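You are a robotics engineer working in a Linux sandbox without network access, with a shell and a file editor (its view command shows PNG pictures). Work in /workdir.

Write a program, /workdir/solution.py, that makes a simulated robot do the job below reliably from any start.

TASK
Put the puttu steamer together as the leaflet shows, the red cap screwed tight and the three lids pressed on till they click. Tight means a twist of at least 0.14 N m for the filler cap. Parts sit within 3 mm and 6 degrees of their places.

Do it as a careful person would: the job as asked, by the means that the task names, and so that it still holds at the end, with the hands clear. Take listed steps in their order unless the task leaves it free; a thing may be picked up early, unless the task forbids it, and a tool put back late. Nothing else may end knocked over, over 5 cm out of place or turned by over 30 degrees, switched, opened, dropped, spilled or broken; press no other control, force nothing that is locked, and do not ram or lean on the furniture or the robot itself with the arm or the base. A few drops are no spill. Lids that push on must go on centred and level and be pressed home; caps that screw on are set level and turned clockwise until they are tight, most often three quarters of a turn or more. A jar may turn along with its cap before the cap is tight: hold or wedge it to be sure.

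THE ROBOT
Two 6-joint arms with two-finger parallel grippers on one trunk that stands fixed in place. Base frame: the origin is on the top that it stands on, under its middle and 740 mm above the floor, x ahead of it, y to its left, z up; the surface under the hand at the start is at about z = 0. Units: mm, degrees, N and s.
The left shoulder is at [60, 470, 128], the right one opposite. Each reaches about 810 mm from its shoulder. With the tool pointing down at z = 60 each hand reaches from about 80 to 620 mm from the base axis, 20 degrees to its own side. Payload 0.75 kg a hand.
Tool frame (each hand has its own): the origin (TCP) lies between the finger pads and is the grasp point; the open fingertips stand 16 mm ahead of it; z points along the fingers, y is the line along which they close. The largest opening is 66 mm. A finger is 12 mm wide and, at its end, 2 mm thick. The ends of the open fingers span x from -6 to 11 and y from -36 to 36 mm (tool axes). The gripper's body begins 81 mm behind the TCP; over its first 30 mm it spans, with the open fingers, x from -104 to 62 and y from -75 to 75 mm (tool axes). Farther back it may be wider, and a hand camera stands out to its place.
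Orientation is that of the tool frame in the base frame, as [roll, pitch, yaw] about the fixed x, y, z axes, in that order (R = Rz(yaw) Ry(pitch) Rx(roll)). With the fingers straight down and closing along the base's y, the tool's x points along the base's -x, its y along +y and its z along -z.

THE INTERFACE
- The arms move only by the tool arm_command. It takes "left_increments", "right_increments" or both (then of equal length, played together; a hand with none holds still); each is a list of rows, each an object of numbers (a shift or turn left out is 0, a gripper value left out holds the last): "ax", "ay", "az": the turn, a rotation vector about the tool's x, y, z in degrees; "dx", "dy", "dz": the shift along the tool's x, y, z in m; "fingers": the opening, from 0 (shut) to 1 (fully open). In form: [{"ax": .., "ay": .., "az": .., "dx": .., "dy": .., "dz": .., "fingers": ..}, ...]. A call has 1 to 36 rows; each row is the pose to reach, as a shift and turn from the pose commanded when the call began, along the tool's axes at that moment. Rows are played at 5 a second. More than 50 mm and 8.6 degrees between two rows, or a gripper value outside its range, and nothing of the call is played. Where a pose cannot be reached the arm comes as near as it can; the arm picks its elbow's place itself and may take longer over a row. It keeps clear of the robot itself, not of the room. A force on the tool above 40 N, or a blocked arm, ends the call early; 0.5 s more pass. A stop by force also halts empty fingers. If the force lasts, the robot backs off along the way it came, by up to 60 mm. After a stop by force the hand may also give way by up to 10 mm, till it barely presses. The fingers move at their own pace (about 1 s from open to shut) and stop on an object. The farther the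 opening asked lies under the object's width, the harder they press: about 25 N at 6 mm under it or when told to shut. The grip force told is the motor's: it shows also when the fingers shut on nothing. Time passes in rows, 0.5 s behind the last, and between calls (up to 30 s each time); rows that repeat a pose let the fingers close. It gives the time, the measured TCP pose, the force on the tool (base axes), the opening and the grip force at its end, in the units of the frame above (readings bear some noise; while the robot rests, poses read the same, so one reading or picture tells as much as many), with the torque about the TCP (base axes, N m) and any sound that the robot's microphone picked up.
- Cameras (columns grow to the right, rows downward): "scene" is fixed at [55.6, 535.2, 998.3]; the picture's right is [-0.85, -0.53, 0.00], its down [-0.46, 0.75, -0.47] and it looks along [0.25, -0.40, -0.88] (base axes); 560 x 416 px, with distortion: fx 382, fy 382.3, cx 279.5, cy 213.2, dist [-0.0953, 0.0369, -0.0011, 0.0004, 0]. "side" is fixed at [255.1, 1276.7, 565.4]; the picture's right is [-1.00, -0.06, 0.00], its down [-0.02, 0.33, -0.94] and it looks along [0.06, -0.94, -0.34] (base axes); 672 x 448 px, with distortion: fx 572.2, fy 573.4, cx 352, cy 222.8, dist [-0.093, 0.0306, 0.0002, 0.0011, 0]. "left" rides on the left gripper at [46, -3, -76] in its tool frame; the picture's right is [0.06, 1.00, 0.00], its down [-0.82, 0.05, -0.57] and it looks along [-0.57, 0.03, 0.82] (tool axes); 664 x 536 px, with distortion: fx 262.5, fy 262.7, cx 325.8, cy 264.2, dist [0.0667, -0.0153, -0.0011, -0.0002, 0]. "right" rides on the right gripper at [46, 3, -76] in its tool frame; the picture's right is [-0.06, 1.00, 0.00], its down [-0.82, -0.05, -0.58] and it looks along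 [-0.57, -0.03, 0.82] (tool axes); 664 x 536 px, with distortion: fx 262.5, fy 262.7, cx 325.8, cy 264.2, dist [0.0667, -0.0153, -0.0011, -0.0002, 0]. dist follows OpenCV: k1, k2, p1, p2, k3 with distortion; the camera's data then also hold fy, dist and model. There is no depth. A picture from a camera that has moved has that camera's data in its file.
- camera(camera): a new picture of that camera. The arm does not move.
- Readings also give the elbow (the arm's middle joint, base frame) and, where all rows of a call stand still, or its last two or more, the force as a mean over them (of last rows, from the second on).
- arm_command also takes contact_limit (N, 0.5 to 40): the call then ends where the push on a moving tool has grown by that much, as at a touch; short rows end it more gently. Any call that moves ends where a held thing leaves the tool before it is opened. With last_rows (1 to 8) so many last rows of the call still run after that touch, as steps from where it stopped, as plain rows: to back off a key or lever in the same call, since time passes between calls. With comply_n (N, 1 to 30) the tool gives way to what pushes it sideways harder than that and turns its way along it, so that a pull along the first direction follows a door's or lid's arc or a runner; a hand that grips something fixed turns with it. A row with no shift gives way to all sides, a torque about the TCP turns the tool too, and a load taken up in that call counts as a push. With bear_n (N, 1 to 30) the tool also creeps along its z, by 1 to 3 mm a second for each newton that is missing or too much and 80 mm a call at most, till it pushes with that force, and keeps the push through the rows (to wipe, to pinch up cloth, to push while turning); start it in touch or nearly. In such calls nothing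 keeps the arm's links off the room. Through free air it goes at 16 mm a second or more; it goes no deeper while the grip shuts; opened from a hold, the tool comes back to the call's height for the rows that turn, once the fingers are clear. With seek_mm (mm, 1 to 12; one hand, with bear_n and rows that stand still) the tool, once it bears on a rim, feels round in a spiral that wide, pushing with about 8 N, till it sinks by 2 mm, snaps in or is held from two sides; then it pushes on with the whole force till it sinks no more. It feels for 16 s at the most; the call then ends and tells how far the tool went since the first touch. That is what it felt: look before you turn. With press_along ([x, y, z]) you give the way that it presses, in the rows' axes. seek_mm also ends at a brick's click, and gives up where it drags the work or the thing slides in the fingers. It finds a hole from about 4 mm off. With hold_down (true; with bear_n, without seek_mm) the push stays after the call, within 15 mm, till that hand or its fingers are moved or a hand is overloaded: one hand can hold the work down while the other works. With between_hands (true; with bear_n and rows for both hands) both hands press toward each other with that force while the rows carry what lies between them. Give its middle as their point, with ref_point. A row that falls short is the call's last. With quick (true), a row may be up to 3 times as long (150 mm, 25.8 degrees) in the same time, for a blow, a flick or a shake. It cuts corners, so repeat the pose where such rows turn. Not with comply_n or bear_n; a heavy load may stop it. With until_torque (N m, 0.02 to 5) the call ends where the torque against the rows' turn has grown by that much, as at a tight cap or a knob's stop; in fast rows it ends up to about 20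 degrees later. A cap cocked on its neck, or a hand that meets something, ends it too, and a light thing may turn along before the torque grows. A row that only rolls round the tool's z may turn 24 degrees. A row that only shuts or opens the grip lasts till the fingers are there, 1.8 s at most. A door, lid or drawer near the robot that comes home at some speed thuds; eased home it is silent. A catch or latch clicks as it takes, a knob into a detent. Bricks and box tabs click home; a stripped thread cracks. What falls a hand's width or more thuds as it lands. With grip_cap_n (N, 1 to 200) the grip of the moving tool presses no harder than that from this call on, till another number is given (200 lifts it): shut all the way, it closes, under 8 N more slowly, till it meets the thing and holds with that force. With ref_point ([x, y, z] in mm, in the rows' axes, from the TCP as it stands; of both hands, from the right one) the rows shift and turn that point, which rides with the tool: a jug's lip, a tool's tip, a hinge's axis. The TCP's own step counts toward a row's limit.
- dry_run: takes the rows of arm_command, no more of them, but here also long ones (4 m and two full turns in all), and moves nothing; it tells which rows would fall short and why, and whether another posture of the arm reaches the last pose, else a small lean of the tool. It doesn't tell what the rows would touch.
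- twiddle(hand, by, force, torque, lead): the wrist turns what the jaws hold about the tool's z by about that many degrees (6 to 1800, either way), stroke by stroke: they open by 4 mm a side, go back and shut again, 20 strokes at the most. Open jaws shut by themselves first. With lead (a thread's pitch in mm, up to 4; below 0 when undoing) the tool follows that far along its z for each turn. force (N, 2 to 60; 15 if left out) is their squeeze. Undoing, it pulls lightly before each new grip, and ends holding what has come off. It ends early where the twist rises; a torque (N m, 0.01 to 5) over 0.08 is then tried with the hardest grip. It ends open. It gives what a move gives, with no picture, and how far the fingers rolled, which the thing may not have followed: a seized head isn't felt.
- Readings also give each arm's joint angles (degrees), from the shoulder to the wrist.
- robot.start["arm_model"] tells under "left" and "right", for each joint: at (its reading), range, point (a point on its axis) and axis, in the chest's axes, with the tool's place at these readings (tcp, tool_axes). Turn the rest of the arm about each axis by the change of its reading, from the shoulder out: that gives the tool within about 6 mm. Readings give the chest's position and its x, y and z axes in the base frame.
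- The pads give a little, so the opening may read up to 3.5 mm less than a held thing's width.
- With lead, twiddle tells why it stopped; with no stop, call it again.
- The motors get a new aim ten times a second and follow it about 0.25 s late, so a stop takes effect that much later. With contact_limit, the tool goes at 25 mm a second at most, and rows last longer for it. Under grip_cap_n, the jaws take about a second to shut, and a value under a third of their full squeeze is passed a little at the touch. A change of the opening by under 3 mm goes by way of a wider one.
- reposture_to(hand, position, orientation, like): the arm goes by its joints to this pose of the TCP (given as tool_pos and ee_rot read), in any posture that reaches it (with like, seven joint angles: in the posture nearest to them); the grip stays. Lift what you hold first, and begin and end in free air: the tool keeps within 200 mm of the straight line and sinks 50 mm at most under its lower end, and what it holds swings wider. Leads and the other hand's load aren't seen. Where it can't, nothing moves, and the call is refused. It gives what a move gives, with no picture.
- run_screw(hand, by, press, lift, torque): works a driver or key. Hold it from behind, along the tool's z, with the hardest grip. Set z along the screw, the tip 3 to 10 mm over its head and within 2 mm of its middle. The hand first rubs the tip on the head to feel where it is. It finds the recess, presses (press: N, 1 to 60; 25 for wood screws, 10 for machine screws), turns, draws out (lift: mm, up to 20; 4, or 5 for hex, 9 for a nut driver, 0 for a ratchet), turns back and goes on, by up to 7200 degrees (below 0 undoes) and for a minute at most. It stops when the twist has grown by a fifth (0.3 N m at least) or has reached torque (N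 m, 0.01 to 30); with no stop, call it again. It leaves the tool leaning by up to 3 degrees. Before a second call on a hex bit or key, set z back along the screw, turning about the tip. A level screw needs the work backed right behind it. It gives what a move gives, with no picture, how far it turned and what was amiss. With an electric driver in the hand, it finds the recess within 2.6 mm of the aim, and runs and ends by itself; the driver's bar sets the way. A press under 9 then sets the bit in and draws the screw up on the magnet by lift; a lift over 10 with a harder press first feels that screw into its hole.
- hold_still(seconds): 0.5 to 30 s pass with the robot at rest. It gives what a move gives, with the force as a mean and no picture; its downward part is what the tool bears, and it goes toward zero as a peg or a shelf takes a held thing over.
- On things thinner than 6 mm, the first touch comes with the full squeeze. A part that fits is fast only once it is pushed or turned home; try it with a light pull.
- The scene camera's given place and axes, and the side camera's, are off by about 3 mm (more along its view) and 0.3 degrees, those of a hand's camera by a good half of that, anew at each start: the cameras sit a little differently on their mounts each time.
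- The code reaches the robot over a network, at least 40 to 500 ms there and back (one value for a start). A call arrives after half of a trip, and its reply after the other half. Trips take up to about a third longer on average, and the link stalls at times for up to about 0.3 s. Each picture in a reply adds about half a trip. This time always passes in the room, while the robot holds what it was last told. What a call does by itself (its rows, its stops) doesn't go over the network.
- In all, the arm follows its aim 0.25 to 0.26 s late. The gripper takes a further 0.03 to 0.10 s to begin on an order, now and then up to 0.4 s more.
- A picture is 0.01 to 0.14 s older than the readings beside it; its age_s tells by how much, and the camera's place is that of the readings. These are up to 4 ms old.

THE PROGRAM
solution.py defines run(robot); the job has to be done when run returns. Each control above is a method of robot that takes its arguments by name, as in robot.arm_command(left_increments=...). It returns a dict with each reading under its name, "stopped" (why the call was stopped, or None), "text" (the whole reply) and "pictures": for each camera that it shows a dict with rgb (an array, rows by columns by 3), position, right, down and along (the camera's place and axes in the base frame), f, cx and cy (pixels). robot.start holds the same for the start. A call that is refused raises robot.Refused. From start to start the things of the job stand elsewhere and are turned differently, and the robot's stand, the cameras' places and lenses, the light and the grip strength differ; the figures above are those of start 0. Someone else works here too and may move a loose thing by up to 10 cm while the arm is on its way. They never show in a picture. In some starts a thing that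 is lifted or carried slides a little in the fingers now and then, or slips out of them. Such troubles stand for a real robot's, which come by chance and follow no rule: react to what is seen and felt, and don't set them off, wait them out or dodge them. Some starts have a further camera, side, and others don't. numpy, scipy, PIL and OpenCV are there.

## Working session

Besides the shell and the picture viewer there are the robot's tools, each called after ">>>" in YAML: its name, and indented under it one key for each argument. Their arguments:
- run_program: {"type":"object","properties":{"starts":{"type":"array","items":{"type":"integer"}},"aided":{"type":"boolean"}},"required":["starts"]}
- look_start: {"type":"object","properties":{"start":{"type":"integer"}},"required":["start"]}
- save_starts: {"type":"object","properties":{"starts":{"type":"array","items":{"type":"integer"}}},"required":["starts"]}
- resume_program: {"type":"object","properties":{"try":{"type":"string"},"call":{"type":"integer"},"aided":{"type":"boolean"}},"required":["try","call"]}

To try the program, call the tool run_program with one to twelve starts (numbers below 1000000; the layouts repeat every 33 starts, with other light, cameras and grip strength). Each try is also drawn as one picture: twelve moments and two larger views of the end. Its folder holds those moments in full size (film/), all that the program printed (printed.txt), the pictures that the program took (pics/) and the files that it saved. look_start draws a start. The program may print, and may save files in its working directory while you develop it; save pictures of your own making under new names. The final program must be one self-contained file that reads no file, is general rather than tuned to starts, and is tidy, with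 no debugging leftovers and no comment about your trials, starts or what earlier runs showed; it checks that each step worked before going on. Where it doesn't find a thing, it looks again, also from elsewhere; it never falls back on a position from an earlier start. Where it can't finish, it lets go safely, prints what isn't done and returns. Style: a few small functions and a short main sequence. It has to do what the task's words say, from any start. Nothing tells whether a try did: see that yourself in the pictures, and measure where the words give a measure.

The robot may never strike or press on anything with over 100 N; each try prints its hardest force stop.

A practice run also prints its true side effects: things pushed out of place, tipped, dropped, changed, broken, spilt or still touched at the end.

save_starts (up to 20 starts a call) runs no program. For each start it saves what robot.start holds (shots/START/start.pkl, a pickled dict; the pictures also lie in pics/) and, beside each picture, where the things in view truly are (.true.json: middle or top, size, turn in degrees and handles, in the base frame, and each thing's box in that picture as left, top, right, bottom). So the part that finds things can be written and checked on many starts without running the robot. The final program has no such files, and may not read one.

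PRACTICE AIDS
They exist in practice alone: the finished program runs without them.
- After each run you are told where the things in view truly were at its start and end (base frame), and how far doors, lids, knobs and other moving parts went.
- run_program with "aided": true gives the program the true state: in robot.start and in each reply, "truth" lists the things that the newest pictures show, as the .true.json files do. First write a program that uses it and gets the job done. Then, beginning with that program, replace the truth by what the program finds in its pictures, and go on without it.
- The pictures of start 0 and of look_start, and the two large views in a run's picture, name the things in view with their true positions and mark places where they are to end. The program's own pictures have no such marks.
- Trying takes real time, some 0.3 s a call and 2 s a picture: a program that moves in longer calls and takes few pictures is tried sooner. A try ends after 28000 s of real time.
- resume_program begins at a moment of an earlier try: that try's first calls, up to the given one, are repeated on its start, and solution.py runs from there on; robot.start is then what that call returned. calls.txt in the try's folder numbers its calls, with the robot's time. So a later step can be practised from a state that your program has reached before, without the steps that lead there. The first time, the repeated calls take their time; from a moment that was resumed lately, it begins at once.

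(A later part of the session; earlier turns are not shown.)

```bash
cd /workdir; ls; ls src dev runs; wc -l src/*
```

```text
dev
pics
runs
shots
solution.py
src
start0
view
dev:
a1.py
a2.py
a3.py
an1.py
an2.py
an3.py
an4.py
an5.py
an6.py
build.py
cal1.py
cal2.py
cal3.py
cal4.py
cal5.py
cal6.py
e1.py
e2.py
e3.py
e4.py
e5.py
e_survey.py
ed.py
fing.pkl
fric.py
geo.py
harness.py
kin.py
lib.py
mont.py
off.py
opt_survey.py
prof.py
sfm.py
sfm_005_start1.pkl
sfm_005_start19.pkl
sfm_005_start8.pkl
show.py
t_ba.py
t_ba2.py
t_cal.py
t_eval.py
t_fing.py
t_fing2.py
t_fit.py
t_hough.py
t_leaf.py
t_map.py
t_plan.py
t_room.py
tab.py
tr.py
x0_005_start1.pkl
x0_005_start19.pkl
x0_005_start8.pkl
x1_005_start1.pkl
x1_005_start19.pkl
x1_005_start8.pkl

runs:
003_start2
004_start0
005_start1
005_start19
005_start8
006_start2
006_start3
006_start5
006_start7
007_start3
007_start4
008_start3
008_start4
009_start0
009_start2
009_start3
009_start4
010_start1
010_start10
010_start32
011_start0
011_start1
011_start2
011_start8

src:
a_arm.py
b_sight.py
c_parts.py
d_bench.py
e_plan.py
f_skills.py
  234 src/a_arm.py
  173 src/b_sight.py
  144 src/c_parts.py
  176 src/d_bench.py
  137 src/e_plan.py
  200 src/f_skills.py
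 1064 total
```

```bash
cd /workdir; cat src/a_arm.py src/b_sight.py
```

```text
"""Puts the puttu steamer together: cap, tubes, sieves, coir grips, lids.

Lengths are in mm, angles in radians. A pose is a 4 x 4 matrix; a part's own frame has its
origin in the middle of its foot and z along its axis.
"""
import copy
import itertools
from dataclasses import dataclass
from functools import cached_property

import cv2
import numpy as np
from scipy import ndimage
from scipy.optimize import least_squares
from scipy.spatial.transform import Rotation

DEG = np.pi / 180
UP = np.array([0., 0., 1.])
inv = np.linalg.inv
norm = np.linalg.norm
rng = np.random.default_rng(0)


class Trouble(Exception):
    """A step did not work out."""


# ---------------------------------------------------------------- geometry

def shift(x=0., y=0., z=0.):
    x, y, z = np.broadcast_arrays(x, y, z)
    pose = np.tile(np.eye(4), x.shape + (1, 1))
    pose[..., :3, 3] = np.stack([x, y, z], -1)
    return pose


def turn(axis, angle):
    i, j = {'x': (1, 2), 'y': (2, 0), 'z': (0, 1)}[axis]
    pose = np.tile(np.eye(4), np.shape(angle) + (1, 1))
    pose[..., i, i] = pose[..., j, j] = np.cos(angle)
    pose[..., j, i], pose[..., i, j] = np.sin(angle), -np.sin(angle)
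    return pose


def twist(step):
    """The pose of a shift and a rotation vector."""
    pose = shift(*step[:3])
    pose[:3, :3] = Rotation.from_rotvec(step[3:6]).as_matrix()
    return pose


def untwist(pose):
    return np.r_[pose[:3, 3], Rotation.from_matrix(pose[:3, :3]).as_rotvec()]


def apply(pose, points):
    return points @ np.swapaxes(pose[..., :3, :3], -1, -2) + pose[..., None, :3, 3]


def unit(v):
    return v / (norm(v, axis=-1, keepdims=True) + 1e-12)


def leaning(heading, lean):
    """The tool pointing down, then leant towards a heading; its fingers close level."""
    return turn('z', heading) @ turn('y', np.pi - np.asarray(lean))


def between(start, end, fractions):
    """Poses on the straight way from start to end."""
    step = untwist(inv(start) @ end)
    return np.array([start @ twist(step * f) for f in fractions])


def eased(steps):
    """Fractions of a way that begin and end gently; none of them exceeds 1 / steps."""
    count = int(np.ceil(steps)) + 3
    speed = np.minimum(1, (np.minimum(np.arange(count), np.arange(count)[::-1]) + .5) / 3)
    return np.cumsum(speed) / speed.sum()


# ---------------------------------------------------------------- the arms

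UPPER_ARM, ELBOW_OFFSET, FOREARM, HAND = 300., 59.6, 300., 199.7
JOINT_LOW = np.array([-170, -80, 20, -170, 12, -170]) * DEG
JOINT_HIGH = np.array([170, 68, 160, 170, 122, 170]) * DEG
JOINT_PLAY = np.array([.24, .36, .33, .08, .08, .24]) * DEG
JOINT_STIFFNESS = np.array([43, 265, 227, 10.4, 37, 10.4])
FULL_OPENING = 66.


def chain(shoulder, q):
    """Frames of the elbow, the wrist and the tool for joint angles q."""
    q = np.moveaxis(np.asarray(q), -1, 0)
    elbow = shift(*shoulder) @ turn('z', q[0]) @ turn('y', q[1]) @ shift(ELBOW_OFFSET, 0, UPPER_ARM)
    wrist = elbow @ turn('y', q[2]) @ shift(z=FOREARM)
    return elbow, wrist, wrist @ turn('z', q[3]) @ turn('y', q[4]) @ shift(z=HAND) @ turn('z', q[5])


def solve_joints(shoulder, tool):
    """Joint angles for tool poses, elbow up; NaN beyond the arm's length."""
    wrist = tool[..., :3, 3] - HAND * tool[..., :3, 2] - shoulder
    out, span = np.hypot(wrist[..., 0], wrist[..., 1]), norm(wrist, axis=-1)
    upper, bend = np.hypot(UPPER_ARM, ELBOW_OFFSET), np.arctan2(ELBOW_OFFSET, UPPER_ARM)
    with np.errstate(invalid='ignore'):
        lift = np.arccos((span ** 2 + upper ** 2 - FOREARM ** 2) / (2 * span * upper))
        fold = np.arccos((span ** 2 - upper ** 2 - FOREARM ** 2) / (2 * upper * FOREARM))
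    q1, q2, q3 = np.arctan2(wrist[..., 1], wrist[..., 0]), np.arctan2(out, wrist[..., 2]) - lift - bend, fold + bend
    m = turn('y', -q2 - q3) @ turn('z', -q1) @ tool
    return np.stack([q1, q2, q3, np.arctan2(m[..., 1, 2], m[..., 0, 2]), np.arccos(np.clip(m[..., 2, 2], -1, 1)),
                     np.arctan2(m[..., 2, 1], -m[..., 2, 0])], -1)


def within_limits(q, margin=0.):
    return ((q > JOINT_LOW + margin) & (q < JOINT_HIGH - margin)).all(-1)


def sag(q):
    """How far the soft joints hang from their command under the arm's weight."""
    upper, fore = np.sin(q[..., 1] + .2), np.sin(q[..., 1] + q[..., 2])
    zero = 0 * fore
    return np.stack([zero, .8 * upper + .55 * fore, .65 * fore, zero, zero, zero], -1) * DEG


def bend(q, push):
    """How far the joints give when the tool pushes straight down with so many newtons."""
    heights = chain((0, 0, 0), q + np.r_[np.zeros((1, 6)), np.eye(6) * 1e-3])[2][:, 2, 3]
    return -push * (heights[1:] - heights[0]) / JOINT_STIFFNESS


class Arm:
    """One arm: its readings, its calibration and moves that allow for sag and friction."""

    def __init__(self, robot, side):
        self.robot, self.side = robot, side
        self.shoulder = np.add(robot.start['arm_model'][side]['point'][1], robot.start['chest position'])
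        self.errors = np.zeros(15)      # joint offsets, the camera on its mount, the arm's base
        self.play = np.zeros(6)         # how far each joint trails its command through friction
        self.held, self.gripped, self.view, self.table_tints, self.clicks = None, None, None, [], 0
        self.read(robot.start)
        picture = robot.start['pictures'][side]
        self.mount = inv(self.reading) @ camera_pose(picture)

    def read(self, reply):
        self.reply = reply
        self.reading = shift(*reply[self.side + '_tool_pos'])
        self.reading[:3, :3] = Rotation.from_euler('xyz', reply[self.side + '_ee_rot'], degrees=True).as_matrix()
        self.motors = solve_joints(self.shoulder, self.reading)
        if np.isnan(self.motors).any():
            sign = -1 if self.side == 'left' else 1
            self.motors = np.delete(reply[self.side + '_joint angles'], 2) * [sign, 1, 1, sign, 1, sign] * DEG
        self.opening = reply[self.side + '_opening']
        self.force, self.torque = np.array(reply[self.side + '_ft_force']), np.array(reply[self.side + '_ft_torque'])

    @property
    def base(self):
        return self.shoulder + self.errors[12:]

    @property
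    def joints(self):
        return self.motors + self.errors[:6]

    @property
    def tool(self):
        return chain(self.base, self.joints)[2]

    def solve(self, tool):
        return solve_joints(self.base, tool)

    def send(self, poses, opening=None, **options):
        """Plays poses given from the commanded pose, along its axes."""
        rows = [dict(zip(('dx', 'dy', 'dz', 'ax', 'ay', 'az'), map(float, untwist(p) / [1e3, 1e3, 1e3, DEG, DEG, DEG])))
                for p in poses]
        if opening is not None:
            rows = [dict(row, fingers=float(np.clip(opening / FULL_OPENING, 0, 1))) for row in rows]
        self.read(self.robot.arm_command(**{self.side + '_increments': rows}, **options))
        self.clicks += 'heard: snap' in self.reply['text']
        if self.reply['stopped']:
            self.play = np.zeros(6)
        return self.reply['stopped']

    def follow(self, path, opening=None, push=None, **options):
        """Follows a path of joint angles; gives why it stopped early, if it did.

        With push the tool is in touch with something, and pushes down on it with so many newtons.
        What it then falls short by is taken back in its next move.
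        """
        for piece in np.array_split(path, int(np.ceil(len(path) / 35))):
            before = last = self.motors
            friction, aims = np.clip(self.play, -JOINT_PLAY, JOINT_PLAY), []
            for row, q in enumerate(piece - self.errors[:6], 1):
                moving = np.abs(q - last) > .015 * DEG
                friction = friction if push else np.where(moving, np.sign(q - last) * JOINT_PLAY, friction)
                last = np.where(moving, q, last)
                play = friction + bend(last, push or 0) + (self.play - np.clip(self.play, -JOINT_PLAY, JOINT_PLAY)
                                                           - bend(before, push or 0)) * max(1 - row / min(len(piece), 4), 0)
                aims.append(last + play - sag(last))
            start = chain(self.shoulder, before + self.play - sag(before))[2]
            if self.send(inv(start) @ chain(self.shoulder, aims + aims[-1:])[2], opening, **options):
                return self.reply['stopped']
            self.play = play + last - self.motors
            if push is None:
                self.play = np.clip(self.play, -JOINT_PLAY, JOINT_PLAY)

    def swing(self, goal, opening=None, pace=1.):
        """Goes to a posture with all joints in step."""
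        way = np.linspace(self.joints, goal, 30)
        tools = chain(self.base, way)[2]
        steps = np.abs([untwist(inv(a) @ b) for a, b in zip(tools, tools[1:])])
        rows = 29 * max(norm(steps[:, :3], axis=1).max() / 38, norm(steps[:, 3:], axis=1).max() / (7 * DEG))
        return self.follow(way[0] + eased(rows / pace)[:, None] * (goal - way[0]), opening)

    def glide(self, goal, step=20., opening=None, **options):
        """Goes straight to a tool pose, by at most step mm in a row."""
        way = untwist(inv(self.tool) @ goal)
        rows = max(norm(way[:3]) / step, norm(way[3:]) / (step * DEG / 4))
        path = self.solve(between(self.tool, goal, eased(rows) if rows > .5 else [.5, 1]))
        if np.isnan(path).any():
            raise Trouble('a pose lies out of reach')
        return self.follow(path, opening, **options)

    def press(self, push):
        """Pushes down where it is; with no push, it only stops pressing."""
        self.follow(np.tile(self.joints, (4, 1)), push=push)

    def fingers(self, opening, rows=2, **options):
        self.send([np.eye(4)] * rows, opening, **options)


def camera_pose(picture):
    u, _, v = np.linalg.svd(np.stack([picture['right'], picture['down'], picture['along']], 1))
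    pose = shift(*picture['position'])
    pose[:3, :3] = u @ v
    return pose
# ---------------------------------------------------------------- pictures

FINGER_OUTLINE = np.array([(-1.5, 0, 14.5), (7.2, 0, 16.5), (7.2, 2, 16.5), (28, 17, -42), (31, 23, -53), (31, 40, -60),
                           (0, 60, -75), (-30, 6, -70), (-26, 5.5, -54)])


class View:
    """A picture of a hand's camera, without its lens distortion."""

    def __init__(self, arm, picture):
        self.arm, self.opening, self.carried = arm, arm.opening, []
        self.motors = solve_joints(arm.shoulder, camera_pose(picture) @ inv(arm.mount))
        self.lens = np.array([[picture['f'], 0, picture['cx']], [0, picture['fy'], picture['cy']], [0, 0, 1]])
        size = picture['rgb'].shape[1::-1]
        maps = cv2.initUndistortRectifyMap(self.lens, np.array(picture['dist']), None, self.lens, size, cv2.CV_32F)
        self.rgb = cv2.remap(picture['rgb'], *maps, cv2.INTER_CUBIC, borderMode=cv2.BORDER_REPLICATE)
        self.free = (maps[0] > 2) & (maps[0] < size[0] - 3) & (maps[1] > 2) & (maps[1] < size[1] - 3)
        self.place()
        self.free &= ~self.fingers()

    def place(self):
        """Works out the camera's pose with the arm's present calibration."""
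        self.tool = chain(self.arm.base, self.motors + self.arm.errors[:6])[2]
        self.pose = self.tool @ self.arm.mount @ twist(self.arm.errors[6:12])

    def imagined(self, tool):
        """The view's geometry as it would be with the tool at another pose."""
        view, move = copy.copy(self), tool @ inv(self.tool)
        view.tool, view.pose, view.carried = tool, move @ self.pose, [Part(p.shape, move @ p.pose) for p in self.carried]
        return view

    def shows(self, points, parts):
        """Which points are in the picture, and hidden neither by the hand nor by these parts."""
        shown = sample(self.free, self.project(points)) > .9
        for part in (*self.carried, *parts):
            shown[shown] = ~hidden(points[shown], self.pose[:3, 3], part)
        return shown

    def project(self, points):
        seen = (points - self.pose[:3, 3]) @ self.pose[:3, :3] @ self.lens.T
        return seen[..., :2] / np.maximum(seen[..., 2:], 1e-3)

    def rays(self, pixels):
        return np.c_[pixels, np.ones(len(pixels))] @ inv(self.lens).T @ self.pose[:3, :3].T

    def fingers(self):
        """Where the hand's own fingers are in the picture."""
        mask = np.zeros(self.free.shape, np.uint8)
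        for side in (1, -1):
            corners = self.project(apply(self.tool, (FINGER_OUTLINE + [0, self.opening / 2, 0]) * [1, side, 1]))
            cv2.fillPoly(mask, [np.int32(corners)], 1)
        return cv2.dilate(mask, np.ones((9, 9))) > 0

    @cached_property
    def slopes(self):
        """How the colours change to the right and downward; dark regions count for more."""
        level = cv2.GaussianBlur(np.log(np.float32(self.rgb) + 30) * 100, (0, 0), .8)
        return np.int16(cv2.Sobel(level, -1, 1, 0) * 1.25), np.int16(cv2.Sobel(level, -1, 0, 1) * 1.25)

    @cached_property
    def edge_distance(self):
        """For eight directions, the distance to the nearest edge that runs so, in quarter pixels."""
        edges = cv2.Canny(*self.slopes, 22, 45, L2gradient=True) > 0
        right, down = np.float32(self.slopes)
        facing = np.arctan2((2 * right * down).sum(-1), (right ** 2 - down ** 2).sum(-1)) * 4 / np.pi
        others = [~edges | ~self.free | (np.abs((facing - k + 4) % 8 - 4) > .85) for k in range(8)]
        return np.uint8([np.minimum(cv2.distanceTransform(np.uint8(o), cv2.DIST_L2, 3) * 4, 255) for o in others])

    def tints(self):
        """Redness and blueness as against the table's, and brightness."""
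        smooth = cv2.GaussianBlur(self.rgb.astype(np.float32), (0, 0), 1) + 2
        red, blue = np.log(smooth[..., 0] / smooth[..., 1]), np.log(smooth[..., 2] / smooth[..., 1])
        table = (red < -.06) & (blue < -.05) & (smooth[..., 1] > 50)
        if table.mean() > .05:
            self.arm.table_tints.append((np.median(red[table]), np.median(blue[table])))
        usual = np.median(self.arm.table_tints or [(-.17, -.16)], 0)
        return red - usual[0], blue - usual[1], smooth.max(-1)

    def ground(self):
        """Masks of the green table and of the brown boards."""
        red, blue, bright = self.tints()
        green = (np.hypot(red, blue) < .09) & (bright > 45)
        brown = (red > .24) & (red < .62) & (blue > -.12) & (blue < .15) & (bright > 25)
        return [cv2.morphologyEx(np.uint8(mask & self.free), cv2.MORPH_OPEN, np.ones((5, 5))) for mask in (green, brown)]


def sample(image, pixels):
    """An image's values at pixels, in the shape in which these come."""
    flat = np.float32(pixels).reshape(-1, 2)
    flat = np.r_[flat, np.zeros((-len(flat) % 1000, 2), np.float32)].reshape(-1, 1000, 2)
    values = cv2.remap(image if image.dtype == np.int16 else np.float32(image), np.clip(flat, -9, 9999), None, cv2.INTER_LINEAR)
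    return np.float32(values).reshape((-1,) + image.shape[2:])[:pixels.size // 2].reshape(pixels.shape[:-1] + image.shape[2:])


# ---------------------------------------------------------------- calibration on the two boards

GRID_STEP = 3.
GRID = np.stack(np.meshgrid(np.arange(-120, 800, GRID_STEP), np.arange(-800, 800, GRID_STEP), 0., indexing='ij'), -1)[:, :, 0]
BOARD_HALF, BOARD_TOP = 150., 12.
ERROR_SPREAD = np.r_[np.array([.8, .8, .8, 2, 2, 2]) * DEG, [2] * 3, [.2 * DEG] * 3, [2, 2, 1]]


def board_outline(view):
    """Pixels where a board meets the table."""
    green, brown = view.ground()
    rgb = np.float32(view.rgb)
    balance = np.exp(-np.median(view.arm.table_tints or [(-.17, -.16)], 0)[0] - .17)
    greenness = cv2.GaussianBlur(rgb[..., 1] - rgb[..., 0] * balance, (0, 0), 1.3)
    slope = np.stack(np.gradient(greenness)[::-1], -1)
    steep = norm(slope, axis=-1)
    near = cv2.dilate(green, np.ones((11, 11))) & cv2.dilate(brown, np.ones((11, 11)))
    pixels = np.argwhere(near & (steep > 2.5))[:, ::-1]
    if not len(pixels):
        return np.zeros((0, 2))
    across = unit(sample(slope, pixels))
    profile = sample(steep, pixels + np.arange(-3, 4)[:, None, None] * across)
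    good = (profile.argmax(0) == 3) & (sample(green, pixels + 7 * across) > .5) & (sample(brown, pixels - 7 * across) > .5)
    before, peak, after = profile[2:5, good]
    return (pixels[good] + across[good] * (.5 * (before - after) / (before - 2 * peak + after))[:, None])[::5]


def off_outline(view, pixels, boards):
    """How many pixels each point lies outside the nearest board's outline."""
    rays, misses = view.rays(pixels), []
    for x, y, yaw, stretch in boards:
        frame = shift(x, y) @ turn('z', yaw)
        eye, ray = (inv(frame) @ view.pose)[:3, 3], rays @ frame[:3, :3]
        edges = []
        for height, inset in ((.3, 2.3), (BOARD_TOP - .3, .3)):
            drop = eye[2] - height
            depth = drop / np.maximum(-ray[:, 2:], 1e-3)
            way = depth * ray[:, :2]
            outside = np.abs(eye[:2] + way) - (BOARD_HALF - inset + np.array([stretch, -stretch]))
            outside = outside * drop / np.hypot(drop, way) / depth * view.lens[0, 0]
            edges.append(outside.max(1))
        misses.append(np.min(edges, 0))
    return np.min(misses, 0)


def rough_boards(views):
    """Middle, turn and stretch of the two boards, from uncalibrated views."""
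    green, brown = sum(np.array([sample(mask, view.project(GRID)) for mask in view.ground()]) for view in views)
    labels, count = ndimage.label(ndimage.binary_opening(brown > green, np.ones((7, 7))))
    boards = []
    for label in np.argsort(-np.bincount(labels.ravel())[1:])[:2] + 1:
        middle, _, angle = cv2.minAreaRect(np.float32(GRID[labels == label][:, :2]))
        boards.append([*middle, angle * DEG, 0])
    if len(boards) < 2:
        raise Trouble('the boards are not to be seen')
    return np.array(boards)


def calibrate(arms, views):
    """Fits the errors of both arms so that all views agree on the boards, and gives these."""
    outlines = [board_outline(view) for view in views]

    def misfit(values):
        for arm, errors in zip(arms, values[:30].reshape(2, 15)):
            arm.errors = errors * ERROR_SPREAD
        for view in views:
            view.place()
        return np.concatenate([off_outline(view, pixels, values[30:].reshape(2, 4)) for view, pixels in zip(views, outlines)])

    def cost(values, scale):
        miss = misfit(values) / scale
        return np.r_[np.sign(miss) * np.sqrt(np.log1p(miss ** 2)) * .4, values[:30], values[33::4] / 5]

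    values = np.r_[np.concatenate([arm.errors / ERROR_SPREAD for arm in arms]), rough_boards(views).ravel()]
    for scale in (12, 5, 2, 1):
        values = least_squares(cost, values, args=(scale,), x_scale='jac', max_nfev=12).x
    if np.median(np.abs(misfit(values))) > 1:
        raise Trouble('the views do not agree')
    return values[30:].reshape(2, 4)
```

```bash
cd /workdir; cat src/c_parts.py src/d_bench.py
```

```text
# ---------------------------------------------------------------- the parts

@dataclass(eq=False)
class Shape:
    """A part's form: upright hollow cylinders, and the circles at which it shows an edge."""
    name: str
    solids: list        # inner and outer radius, foot, top, x, y
    rings: list = ()    # radius, height, x, y
    sides: list = ()    # radius, foot and top of the stretches whose silhouettes show

    def __post_init__(self):
        self.solids = np.array([tuple(solid) + (0, 0)[len(solid) - 4:] for solid in self.solids], float)
        self.rings = [tuple(ring) + (0, 0)[len(ring) - 2:] for ring in self.rings]
        self.radius, self.height = self.solids[:, 1].max(), self.solids[:, 3].max()


@dataclass(eq=False)
class Part:
    shape: Shape
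    pose: np.ndarray

    @property
    def middle(self):
        return self.pose[:3, 3] + self.pose[:3, 2] * self.shape.height / 2

    @property
    def tilt(self):
        return np.arccos(np.clip(self.pose[2, 2], -1, 1))


NOZZLES = [(52 * np.cos(a), 52 * np.sin(a)) for a in np.array([90, 210, 330]) * DEG]
POT = Shape('pot', [(0, 99.5, 0, 60), (0, 90, 60, 80), (0, 8.5, 80, 93.7)]
            + [(0, r, 80, top, *at) for at in NOZZLES for r, top in ((21.5, 97), (19.3, 99.7))],
            [(91, 81), (8.8, 94), (6.8, 94)] + [(r, 100, *at) for at in NOZZLES for r in (4.85, 19.6)])
CAP = Shape('cap', [(0, 14.7, .3, 18.2), (0, 14, 18, 18.8)], [(14.3, 19), (14.95, .3)], [(15.05, 1, 17)])
TUBE = Shape('tube', [(23.5, 25, 0, 124.8), (25, 28.7, 33.2, 35.8)],
             [(23.3, 0), (25.3, .2), (29, 36), (25.25, 36), (23.3, 125), (24.75, 125)], [(25.3, 0, 32), (25.3, 37, 123)])
SIEVE = Shape('sieve', [(0, 21.3, 0, 1.3), (0, 1.3, 1.3, 76), (0, 5.4, 76, 87.8)],
              [(21.55, 1.5), (5.75, 76), (5.4, 88)], [(1.55, 2, 75), (5.75, 76, 88)])
COIR = Shape('coir grip', [(26.4, 29.8, 2, 39.6), (27.5, 29, 0, 2)], [(26.15, 3), (30.1, 2), (26.15, 40), (30.1, 39.6)], [(30.1, 1, 39)])
LID = Shape('lid', [(0, 28.4, 0, 13.6), (0, 8, 13.6, 30.8)], [(29, .4), (28.6, 13.8), (8.4, 15), (8, 31)], [(28.85, 0, 13), (8.55, 15, 31)])


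def hidden(points, eye, part):
    """Which points the part hides from the eye."""
    frame = inv(part.pose)
    start = apply(frame, points)[:, None]
    way = apply(frame, eye[None]) - start + 1e-6
    inner, outer, foot, top = part.shape.solids[:, :4].T
    off, flat = start[..., :2] - part.shape.solids[:, 4:], (way[..., :2] ** 2).sum(-1)
    nearest = -(off * way[..., :2]).sum(-1) / flat
    enter, leave = np.clip(np.sort([(foot - start[..., 2]) / way[..., 2], (top - start[..., 2]) / way[..., 2]], 0), 0, 1)

    def within(radius):
        half = np.sqrt(np.maximum(nearest ** 2 - ((off ** 2).sum(-1) - radius ** 2) / flat, 0))
        return np.maximum(np.minimum(nearest + half, leave) - np.maximum(nearest - half, enter), 0)

    return (within(outer) - within(inner)).sum(1) * norm(way[:, 0], axis=1) > .2


def outline(part, view, others=(), spacing=3.):
    """Points on those edges of a part that a view shows, and the directions across them in it."""
    eye = (inv(part.pose) @ view.pose)[:3, 3]
    points, tangents = [], []
    for radius, height, x, y in part.shape.rings:
        angles = np.linspace(0, 2 * np.pi, int((18 + 3 * radius) / spacing * 2), endpoint=False)
        points.append(np.c_[x + radius * np.cos(angles), y + radius * np.sin(angles), height + 0 * angles])
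        tangents.append(np.c_[-np.sin(angles), np.cos(angles), 0 * angles])
    for (radius, foot, top), side in itertools.product(part.shape.sides, (1, -1)):
        if norm(eye[:2]) > radius:
            angle = np.arctan2(eye[1], eye[0]) + side * np.arccos(radius / norm(eye[:2]))
            heights = np.arange(foot + 2, top - 1, spacing)[:, None]
            points.append([radius * np.cos(angle), radius * np.sin(angle), 0] + heights * UP)
            tangents.append(UP + 0 * heights)
    points, tangents = apply(part.pose, np.concatenate(points)), np.concatenate(tangents) @ part.pose[:3, :3].T
    shown = view.shows(points, (part, *others))
    along = unit(view.project(points[shown] + .1 * tangents[shown]) - view.project(points[shown]))
    return points[shown], along[:, ::-1] * [1, -1]


def linearised(part, view, others, frame, spread):
    """The outline's pixels, their normals, and how they move as the part moves within its spread."""
    points, normals = outline(part, view, others)
    pixels = view.project(points)
    moves = [view.project(apply(frame @ twist(step * .01) @ inv(frame), points)) - pixels for step in np.diag(spread)]
    return pixels, normals, np.array(moves) * 100


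def edge_fit(view, pixels, normals, blur):
    """From 0 to 1 for each pixel: how near it is to an edge that runs the right way."""
    height, width = view.free.shape
    facing = np.int32(np.round(np.arctan2(normals[:, 1], normals[:, 0]) * 8 / np.pi)) % 8
    u, v = np.int32(np.clip(pixels[..., 0] + .5, 0, width - 1)), np.int32(np.clip(pixels[..., 1] + .5, 0, height - 1))
    return np.float32(1 / (1 + (np.arange(256) / 4 / blur) ** 2))[view.edge_distance[facing, v, u]]


def edge_offsets(view, pixels, normals, reach=3):
    """How far along its normal each pixel lies from the nearest clear edge; NaN where there is none."""
    steps = np.arange(-reach - 1, reach + 1.1, .5)
    places = pixels + steps[:, None, None] * normals
    right, down = (sample(slope, places) for slope in view.slopes)
    steep = norm(right * normals[:, :1] + down * normals[:, 1:], axis=-1)
    peaks = (steep[1:-1] > steep[:-2]) & (steep[1:-1] >= steep[2:]) & (steep[1:-1] > 35)
    best = (peaks * np.sqrt(steep[1:-1]) / (1 + (steps[1:-1, None] / 1.5) ** 2)).argmax(0) + 1
    before, peak, after = (steep[best + k, np.arange(len(pixels))] for k in (-1, 0, 1))
    found = peaks.any(0)
    return np.where(found, steps[best] + .25 * (before - after) / np.where(found, before - 2 * peak + after, 1), np.nan)


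def fit(part, views, frame, spread, others=()):
    """Moves a part onto the edges that the views show; gives it and the share of its outline that is there.

    spread tells how far it may plausibly be shifted along and turned about the axes of frame.
    """
    def moved(values):
        return Part(part.shape, frame @ twist(values * spread) @ inv(frame) @ part.pose)

    def linear(values):
        here = frame @ twist(values * spread)
        return [(view, *linearised(moved(values), view, others, here, spread)) for view in views]

    values, width = np.zeros(6), 1.
    for _ in range(2):
        seen = linear(values)
        count = sum(len(pixels) for _, pixels, _, _ in seen)
        if count < 15:
            return part, 0.
        sway = np.sqrt(sum(((moves * normals).sum(-1) ** 2).sum(1) for _, _, normals, moves in seen) / count)
        trials, spot = np.zeros((1, 6)), norm(sway) * width
        while spot > .5:
            scatter = rng.normal(size=(1200, 6)) * np.minimum(width, spot / (sway + 1e-9) / 1.5)
            trials = np.r_[trials, trials[rng.integers(len(trials), size=1200)] + scatter]
            score = sum(edge_fit(view, pixels + np.tensordot(trials, moves, 1), normals, max(1, spot / 5)).sum(1)
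                        for view, pixels, normals, moves in seen) / count
            trials, spot = trials[np.argsort(.004 * ((values + trials) ** 2).sum(1) - score)[:12]], spot / 2.5
        values, width = values + trials[0], .25
    for _ in range(4):
        seen = linear(values)
        offsets = np.concatenate([edge_offsets(view, pixels, normals) for view, pixels, normals, _ in seen if len(pixels)] or [[]])
        found = ~np.isnan(offsets)
        slopes = np.concatenate([(moves * normals).sum(-1).T for _, _, normals, moves in seen])[found]
        weighted = slopes.T / (1 + (offsets[found] / .7) ** 2) * min(1, 80 * len(views) / max(len(offsets), 1))
        values = values + np.linalg.solve(weighted @ slopes + np.eye(6), weighted @ offsets[found] - values)
    return moved(values), (np.abs(offsets[found]) < 1.2).sum() / max(len(offsets), 30)
# ---------------------------------------------------------------- the bench and the ways across it

PARK = np.array([0, -22, 90, 0, 112, 0]) * DEG
SURVEY = np.array([(1, -42, 111, -28, 92, -126), (5, 12, 64, -15, 88, -138), (-13, 22, 46, -33, 105, -106),
                   (-57, 21, 44, -32, 103, -116), (-41, 20, 41, -2, 110, 13), (-72, -10, 86, 31, 115, 75),
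                   (-72, 2, 71, 20, 79, 145), (-14, -30, 102, 26, 102, 107), (-3, -20, 88, 15, 112, 92),
                   (-4, 20, 42, 8, 109, 142)]) * DEG
STAND = Part(Shape('stand', [(0, 55, 0, 110), (0, 40, 110, 900, -20, 0)]
                   + [(0, r, 0, h, 60, y) for y in (470, -470) for r, h in ((112, 25), (80, 170))]), np.eye(4))
HANDLES = Shape('handles', [(0, 42, 40, 62, x, 0) for x in (95, -95)])
PARKED_HAND = Shape('parked hand', [(0, 50, 315, 700), (0, 110, 410, 700), (0, 70, 380, 700, -140, 0)])
SPREAD_UNITS = np.array([1, 1, 1, DEG, DEG, DEG])
IN_HAND, SLID = np.array([[1.5, 1, 1.5, .7, 1.2, .7], [6, 1, 6, 1.5, 10, 1.5]]) * SPREAD_UNITS
LEAFLET_HEIGHT, LEAFLET_SLANT = 265., 30 * DEG


def hand_spheres(opening):
    """Spheres in the tool frame that enclose the hand: x, y, z, radius."""
    fingers = [(x, side * (opening / 2 + y), 16 - back, .04 * back) for back in (0, 8, 17, 28, 41, 55, 70) for side in (1, -1)
               for x in (7.2 + .37 * back, -1.5 - .37 * back) for y in (.08 * back, 3 + .29 * back)]
    carriages = [(x, side * (opening / 2 + 20), -74, 22) for x in (-12, 12) for side in (1, -1)]
    rail = [(x, y, -99, 24) for x in (-20, 12) for y in (-57, -20, 20, 57)]
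    return np.array(fingers + carriages + rail + [(51, 0, -88, 17), (-80, 0, -116, 33), (-45, 0, -130, 28),
                                                  (0, 0, -150, 38), (0, 0, -200, 42)])


def part_spheres(part):
    """Small spheres on a part's skin."""
    angles = np.arange(8) * np.pi / 4
    points = [(radius * np.cos(a), radius * np.sin(a), z) for _, radius, foot, top, _, _ in part.shape.solids
              for z in np.arange(foot, top + 1, (top - foot) / np.ceil((top - foot) / 25)) for a in angles[:1 + 7 * (radius > 3)]]
    return np.c_[apply(part.pose, np.array(points)), np.zeros(len(points))]


def distance_to(part, points):
    local, solids = apply(inv(part.pose), points)[:, None], part.shape.solids
    radial = norm(local[..., :2] - solids[:, 4:], axis=-1) - solids[:, 1]
    axial = np.maximum(solids[:, 2] - local[..., 2], local[..., 2] - solids[:, 3])
    return (np.hypot(np.maximum(radial, 0), np.maximum(axial, 0)) + np.minimum(np.maximum(radial, axial), 0)).min(1)


class Bench:
    """The two arms and all that is known of the table before them."""

    def __init__(self, robot):
        self.robot = robot
        self.arms = [Arm(robot, 'left'), Arm(robot, 'right')]
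        self.parts = []

    def look(self, arm):
        """A new view; it also tells how a held part now sits in the fingers."""
        view = arm.view = View(arm, self.robot.camera(camera=arm.side)['pictures'][arm.side])
        arm.motors = view.motors
        if arm.held:
            start = Part(arm.held.shape, view.tool @ arm.gripped)
            (part, score), (slid, slid_score) = (fit(start, [view], view.tool, s, self.beside(start)) for s in (IN_HAND, SLID))
            if slid_score > max(score + .12, .55):
                dbg('SLID', score, slid_score)
                part, score, arm.gripped = slid, slid_score, inv(view.tool) @ slid.pose
            dbg('held', view, part, score, untwist(inv(view.tool) @ part.pose @ inv(arm.held.pose)))
            if score > .4:
                arm.held.pose = inv(view.tool) @ part.pose
            view.carried = [Part(part.shape, view.tool @ arm.held.pose)]
        return view

    def beside(self, part):
        return [other for other in self.parts if other is not part and norm(other.middle - part.middle) < 220]

    def locate(self, part, views, doubt, tilt=None):
        """Corrects a part's pose, which is in doubt by so many mm, from views; tells whether they show it."""
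        start, frame = Part(part.shape, part.pose), shift(*part.middle)
        if tilt is None:
            tilt = 2.5 if part.tilt > 6 * DEG or part.shape in (TUBE, SIEVE) else .2
        if tilt < 1:
            start.pose = frame @ turn('z', np.arctan2(part.pose[1, 0], part.pose[0, 0])) @ shift(z=-part.shape.height / 2)
        yaw = doubt / 2 if part.shape is POT or part.tilt > 45 * DEG else 0
        found, score = fit(start, views, frame, SPREAD_UNITS * [doubt, doubt, 2.5, tilt, tilt, yaw], self.beside(part))
        dbg('locate', views[-1], found, score, untwist(inv(frame) @ found.pose @ inv(part.pose) @ frame))
        if score > .45:
            part.pose = found.pose
        return score > .45

    def survey(self, arm):
        """Views of this arm's half of the table, from high above it."""
        views, side = [], np.sign(arm.shoulder[1])
        for posture in SURVEY * [side, 1, 1, side, 1, side]:
            arm.swing(posture)
            views.append(self.look(arm))
        arm.swing(PARK)
        return views

    def on_board(self, points):
        """How far points lie beside the nearest board; negative on it."""
        return np.min([(np.abs(apply(inv(shift(x, y) @ turn('z', yaw)), points)[..., :2])
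                        - BOARD_HALF - [stretch, -stretch]).max(-1) for x, y, yaw, stretch in self.boards], 0)

    def ground(self, points):
        """The points of the table or a board that lie under these."""
        return points * [1, 1, 0] + (self.on_board(points) < 0)[..., None] * BOARD_TOP * UP

    def bareness(self, views):
        """For each grid cell, the share of views that show bare table or board there, and how well it was seen."""
        cells, bare, seen = self.ground(GRID), 0, 0
        for view in views:
            pixels, way = view.project(cells), cells - view.pose[:3, 3]
            weight = sample(view.free, pixels) * np.clip(1.5 + norm(way[..., :2], axis=-1) / way[..., 2], 0, 1)
            green, brown = (sample(mask, pixels) for mask in view.ground())
            bare, seen = bare + weight * np.where(cells[..., 2] > 0, brown, green), seen + weight
        return bare / (seen + 1e-6), seen

    def measure_room(self, views):
        """Finds the table's edges, at two of which stand walls, and the leaflet."""
        bare = self.bareness(views)[0] > .25
        xs, ys = GRID[:, 0, 0], GRID[0, :, 1]
        self.near, self.far = xs[bare.mean(1) > .25][[0, -1]]
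        self.right, self.left = ys[bare.mean(0) > .25][[0, -1]]
        runs, _ = ndimage.label((bare[np.abs(xs - self.far + 140) < 30].mean(0) < .2) & (ys > self.right) & (ys < self.left))
        covered = runs == np.bincount(runs[runs > 0]).argmax()
        fronts = [xs[column & (xs < self.far - 100)].max(initial=0) for column in bare.T[covered]]
        self.leaflet = np.percentile(fronts, 75) - 5, ys[covered].mean(), np.ptp(ys[covered]) / 2 + 8

    def distances(self, points, skip=()):
        """How far points are from the nearest obstacle."""
        flat = points.reshape(-1, 3)
        x, y, z = flat.T
        front, middle, half = self.leaflet
        leaflet = np.max([(front - x) * np.cos(LEAFLET_SLANT) + z * np.sin(LEAFLET_SLANT), np.abs(y - middle) - half,
                          z - LEAFLET_HEIGHT], 0)
        gaps = np.min([z, self.far - x, y - self.right, leaflet, np.maximum(self.on_board(flat), z - BOARD_TOP),
                       distance_to(STAND, flat)], 0)
        for part in self.parts + [Part(HANDLES, p.pose) for p in self.parts if p.shape is POT]:
            if part not in skip:
                near = ((flat - part.middle) ** 2).sum(1) < (part.shape.radius + part.shape.height / 2 + 100) ** 2
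                gaps[near] = np.minimum(gaps[near], distance_to(part, flat[near]))
        return gaps.reshape(points.shape[:-1])

    def gaps(self, arm, postures, spheres, skip=()):
        """For each posture, the room around the arm's links and around spheres that ride with the tool."""
        elbow, wrist, tool = chain(arm.base, postures)
        points = np.concatenate([apply(tool, spheres[:, :3]), apply(elbow, np.array([[-ELBOW_OFFSET, 0, 0]])),
                                 apply(wrist, np.outer([0, -75, -150, -225], UP))], -2)
        parked = Part(PARKED_HAND, shift(*chain(arm.shoulder * [1, -1, 1], PARK)[2][:2, 3]))
        gaps = np.minimum(self.distances(points, skip), distance_to(parked, points.reshape(-1, 3)).reshape(points.shape[:-1]))
        return gaps - np.r_[spheres[:, 3], 52, 42, 42, 42, 42]

    def travel(self, arm, goal, opening=None):
        """Takes the arm and what it holds to a posture, round all that is in the way."""
        for other in self.arms:
            if other is not arm and np.abs(other.joints - PARK).max() > 8 * DEG and goal is not PARK:
                self.travel(other, PARK)
        spheres = hand_spheres(max(arm.opening, opening or 0))
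        if arm.held:
            spheres = np.r_[spheres, part_spheres(arm.held)]
        start, ends = arm.joints, self.gaps(arm, np.array([arm.joints, goal]), spheres)

        def clear(stops):
            way = np.concatenate([np.linspace(a, b, 4 + int(np.abs(b - a).max() / (2 * DEG))) for a, b in zip(stops, stops[1:])])
            tools = chain(arm.base, way)[2][:, :3, 3]
            apart = norm(tools[:, None] - tools[[0, -1]], axis=-1)
            needed = np.minimum((ends - 3 + .2 * apart[..., None]).min(1), 25)
            high = np.minimum(tools[[0, -1], 2] - 10 + .5 * apart, 200 + 1.2 * (arm.held.shape.height if arm.held else 0) / 2).min(1)
            return (self.gaps(arm, way, spheres) > needed).all() and (tools[:, 2] > high).all()

        def raised(posture):
            lifts = rng.uniform([0, -30, -30, 0, -15, 0], [0, 0, 15, 0, 25, 0], (40, 6)) * DEG * rng.uniform(.3, 1.5, (40, 1))
            return [q for q in posture + lifts if within_limits(q)] or [posture]

        routes = [[start, goal]] + [[start, q, goal] for at in (0, .5, 1) for q in raised(start + at * (goal - start))]
        routes += [[start, a, b, goal] for _ in range(3) for a, b in zip(raised(start), raised(goal))]
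        routes += [[start, a, PARK, b, goal] for a, b in zip(raised(start), raised(goal))]
        route = next(filter(clear, sorted(routes, key=lambda stops: norm(np.diff(stops, axis=0), axis=1).sum() + .1 * len(stops))), None)
        if route is None:
            raise Trouble('there is no free way')
        for posture in route[1:]:
            if arm.swing(posture, opening):
                raise Trouble('the arm was stopped on its way')
```

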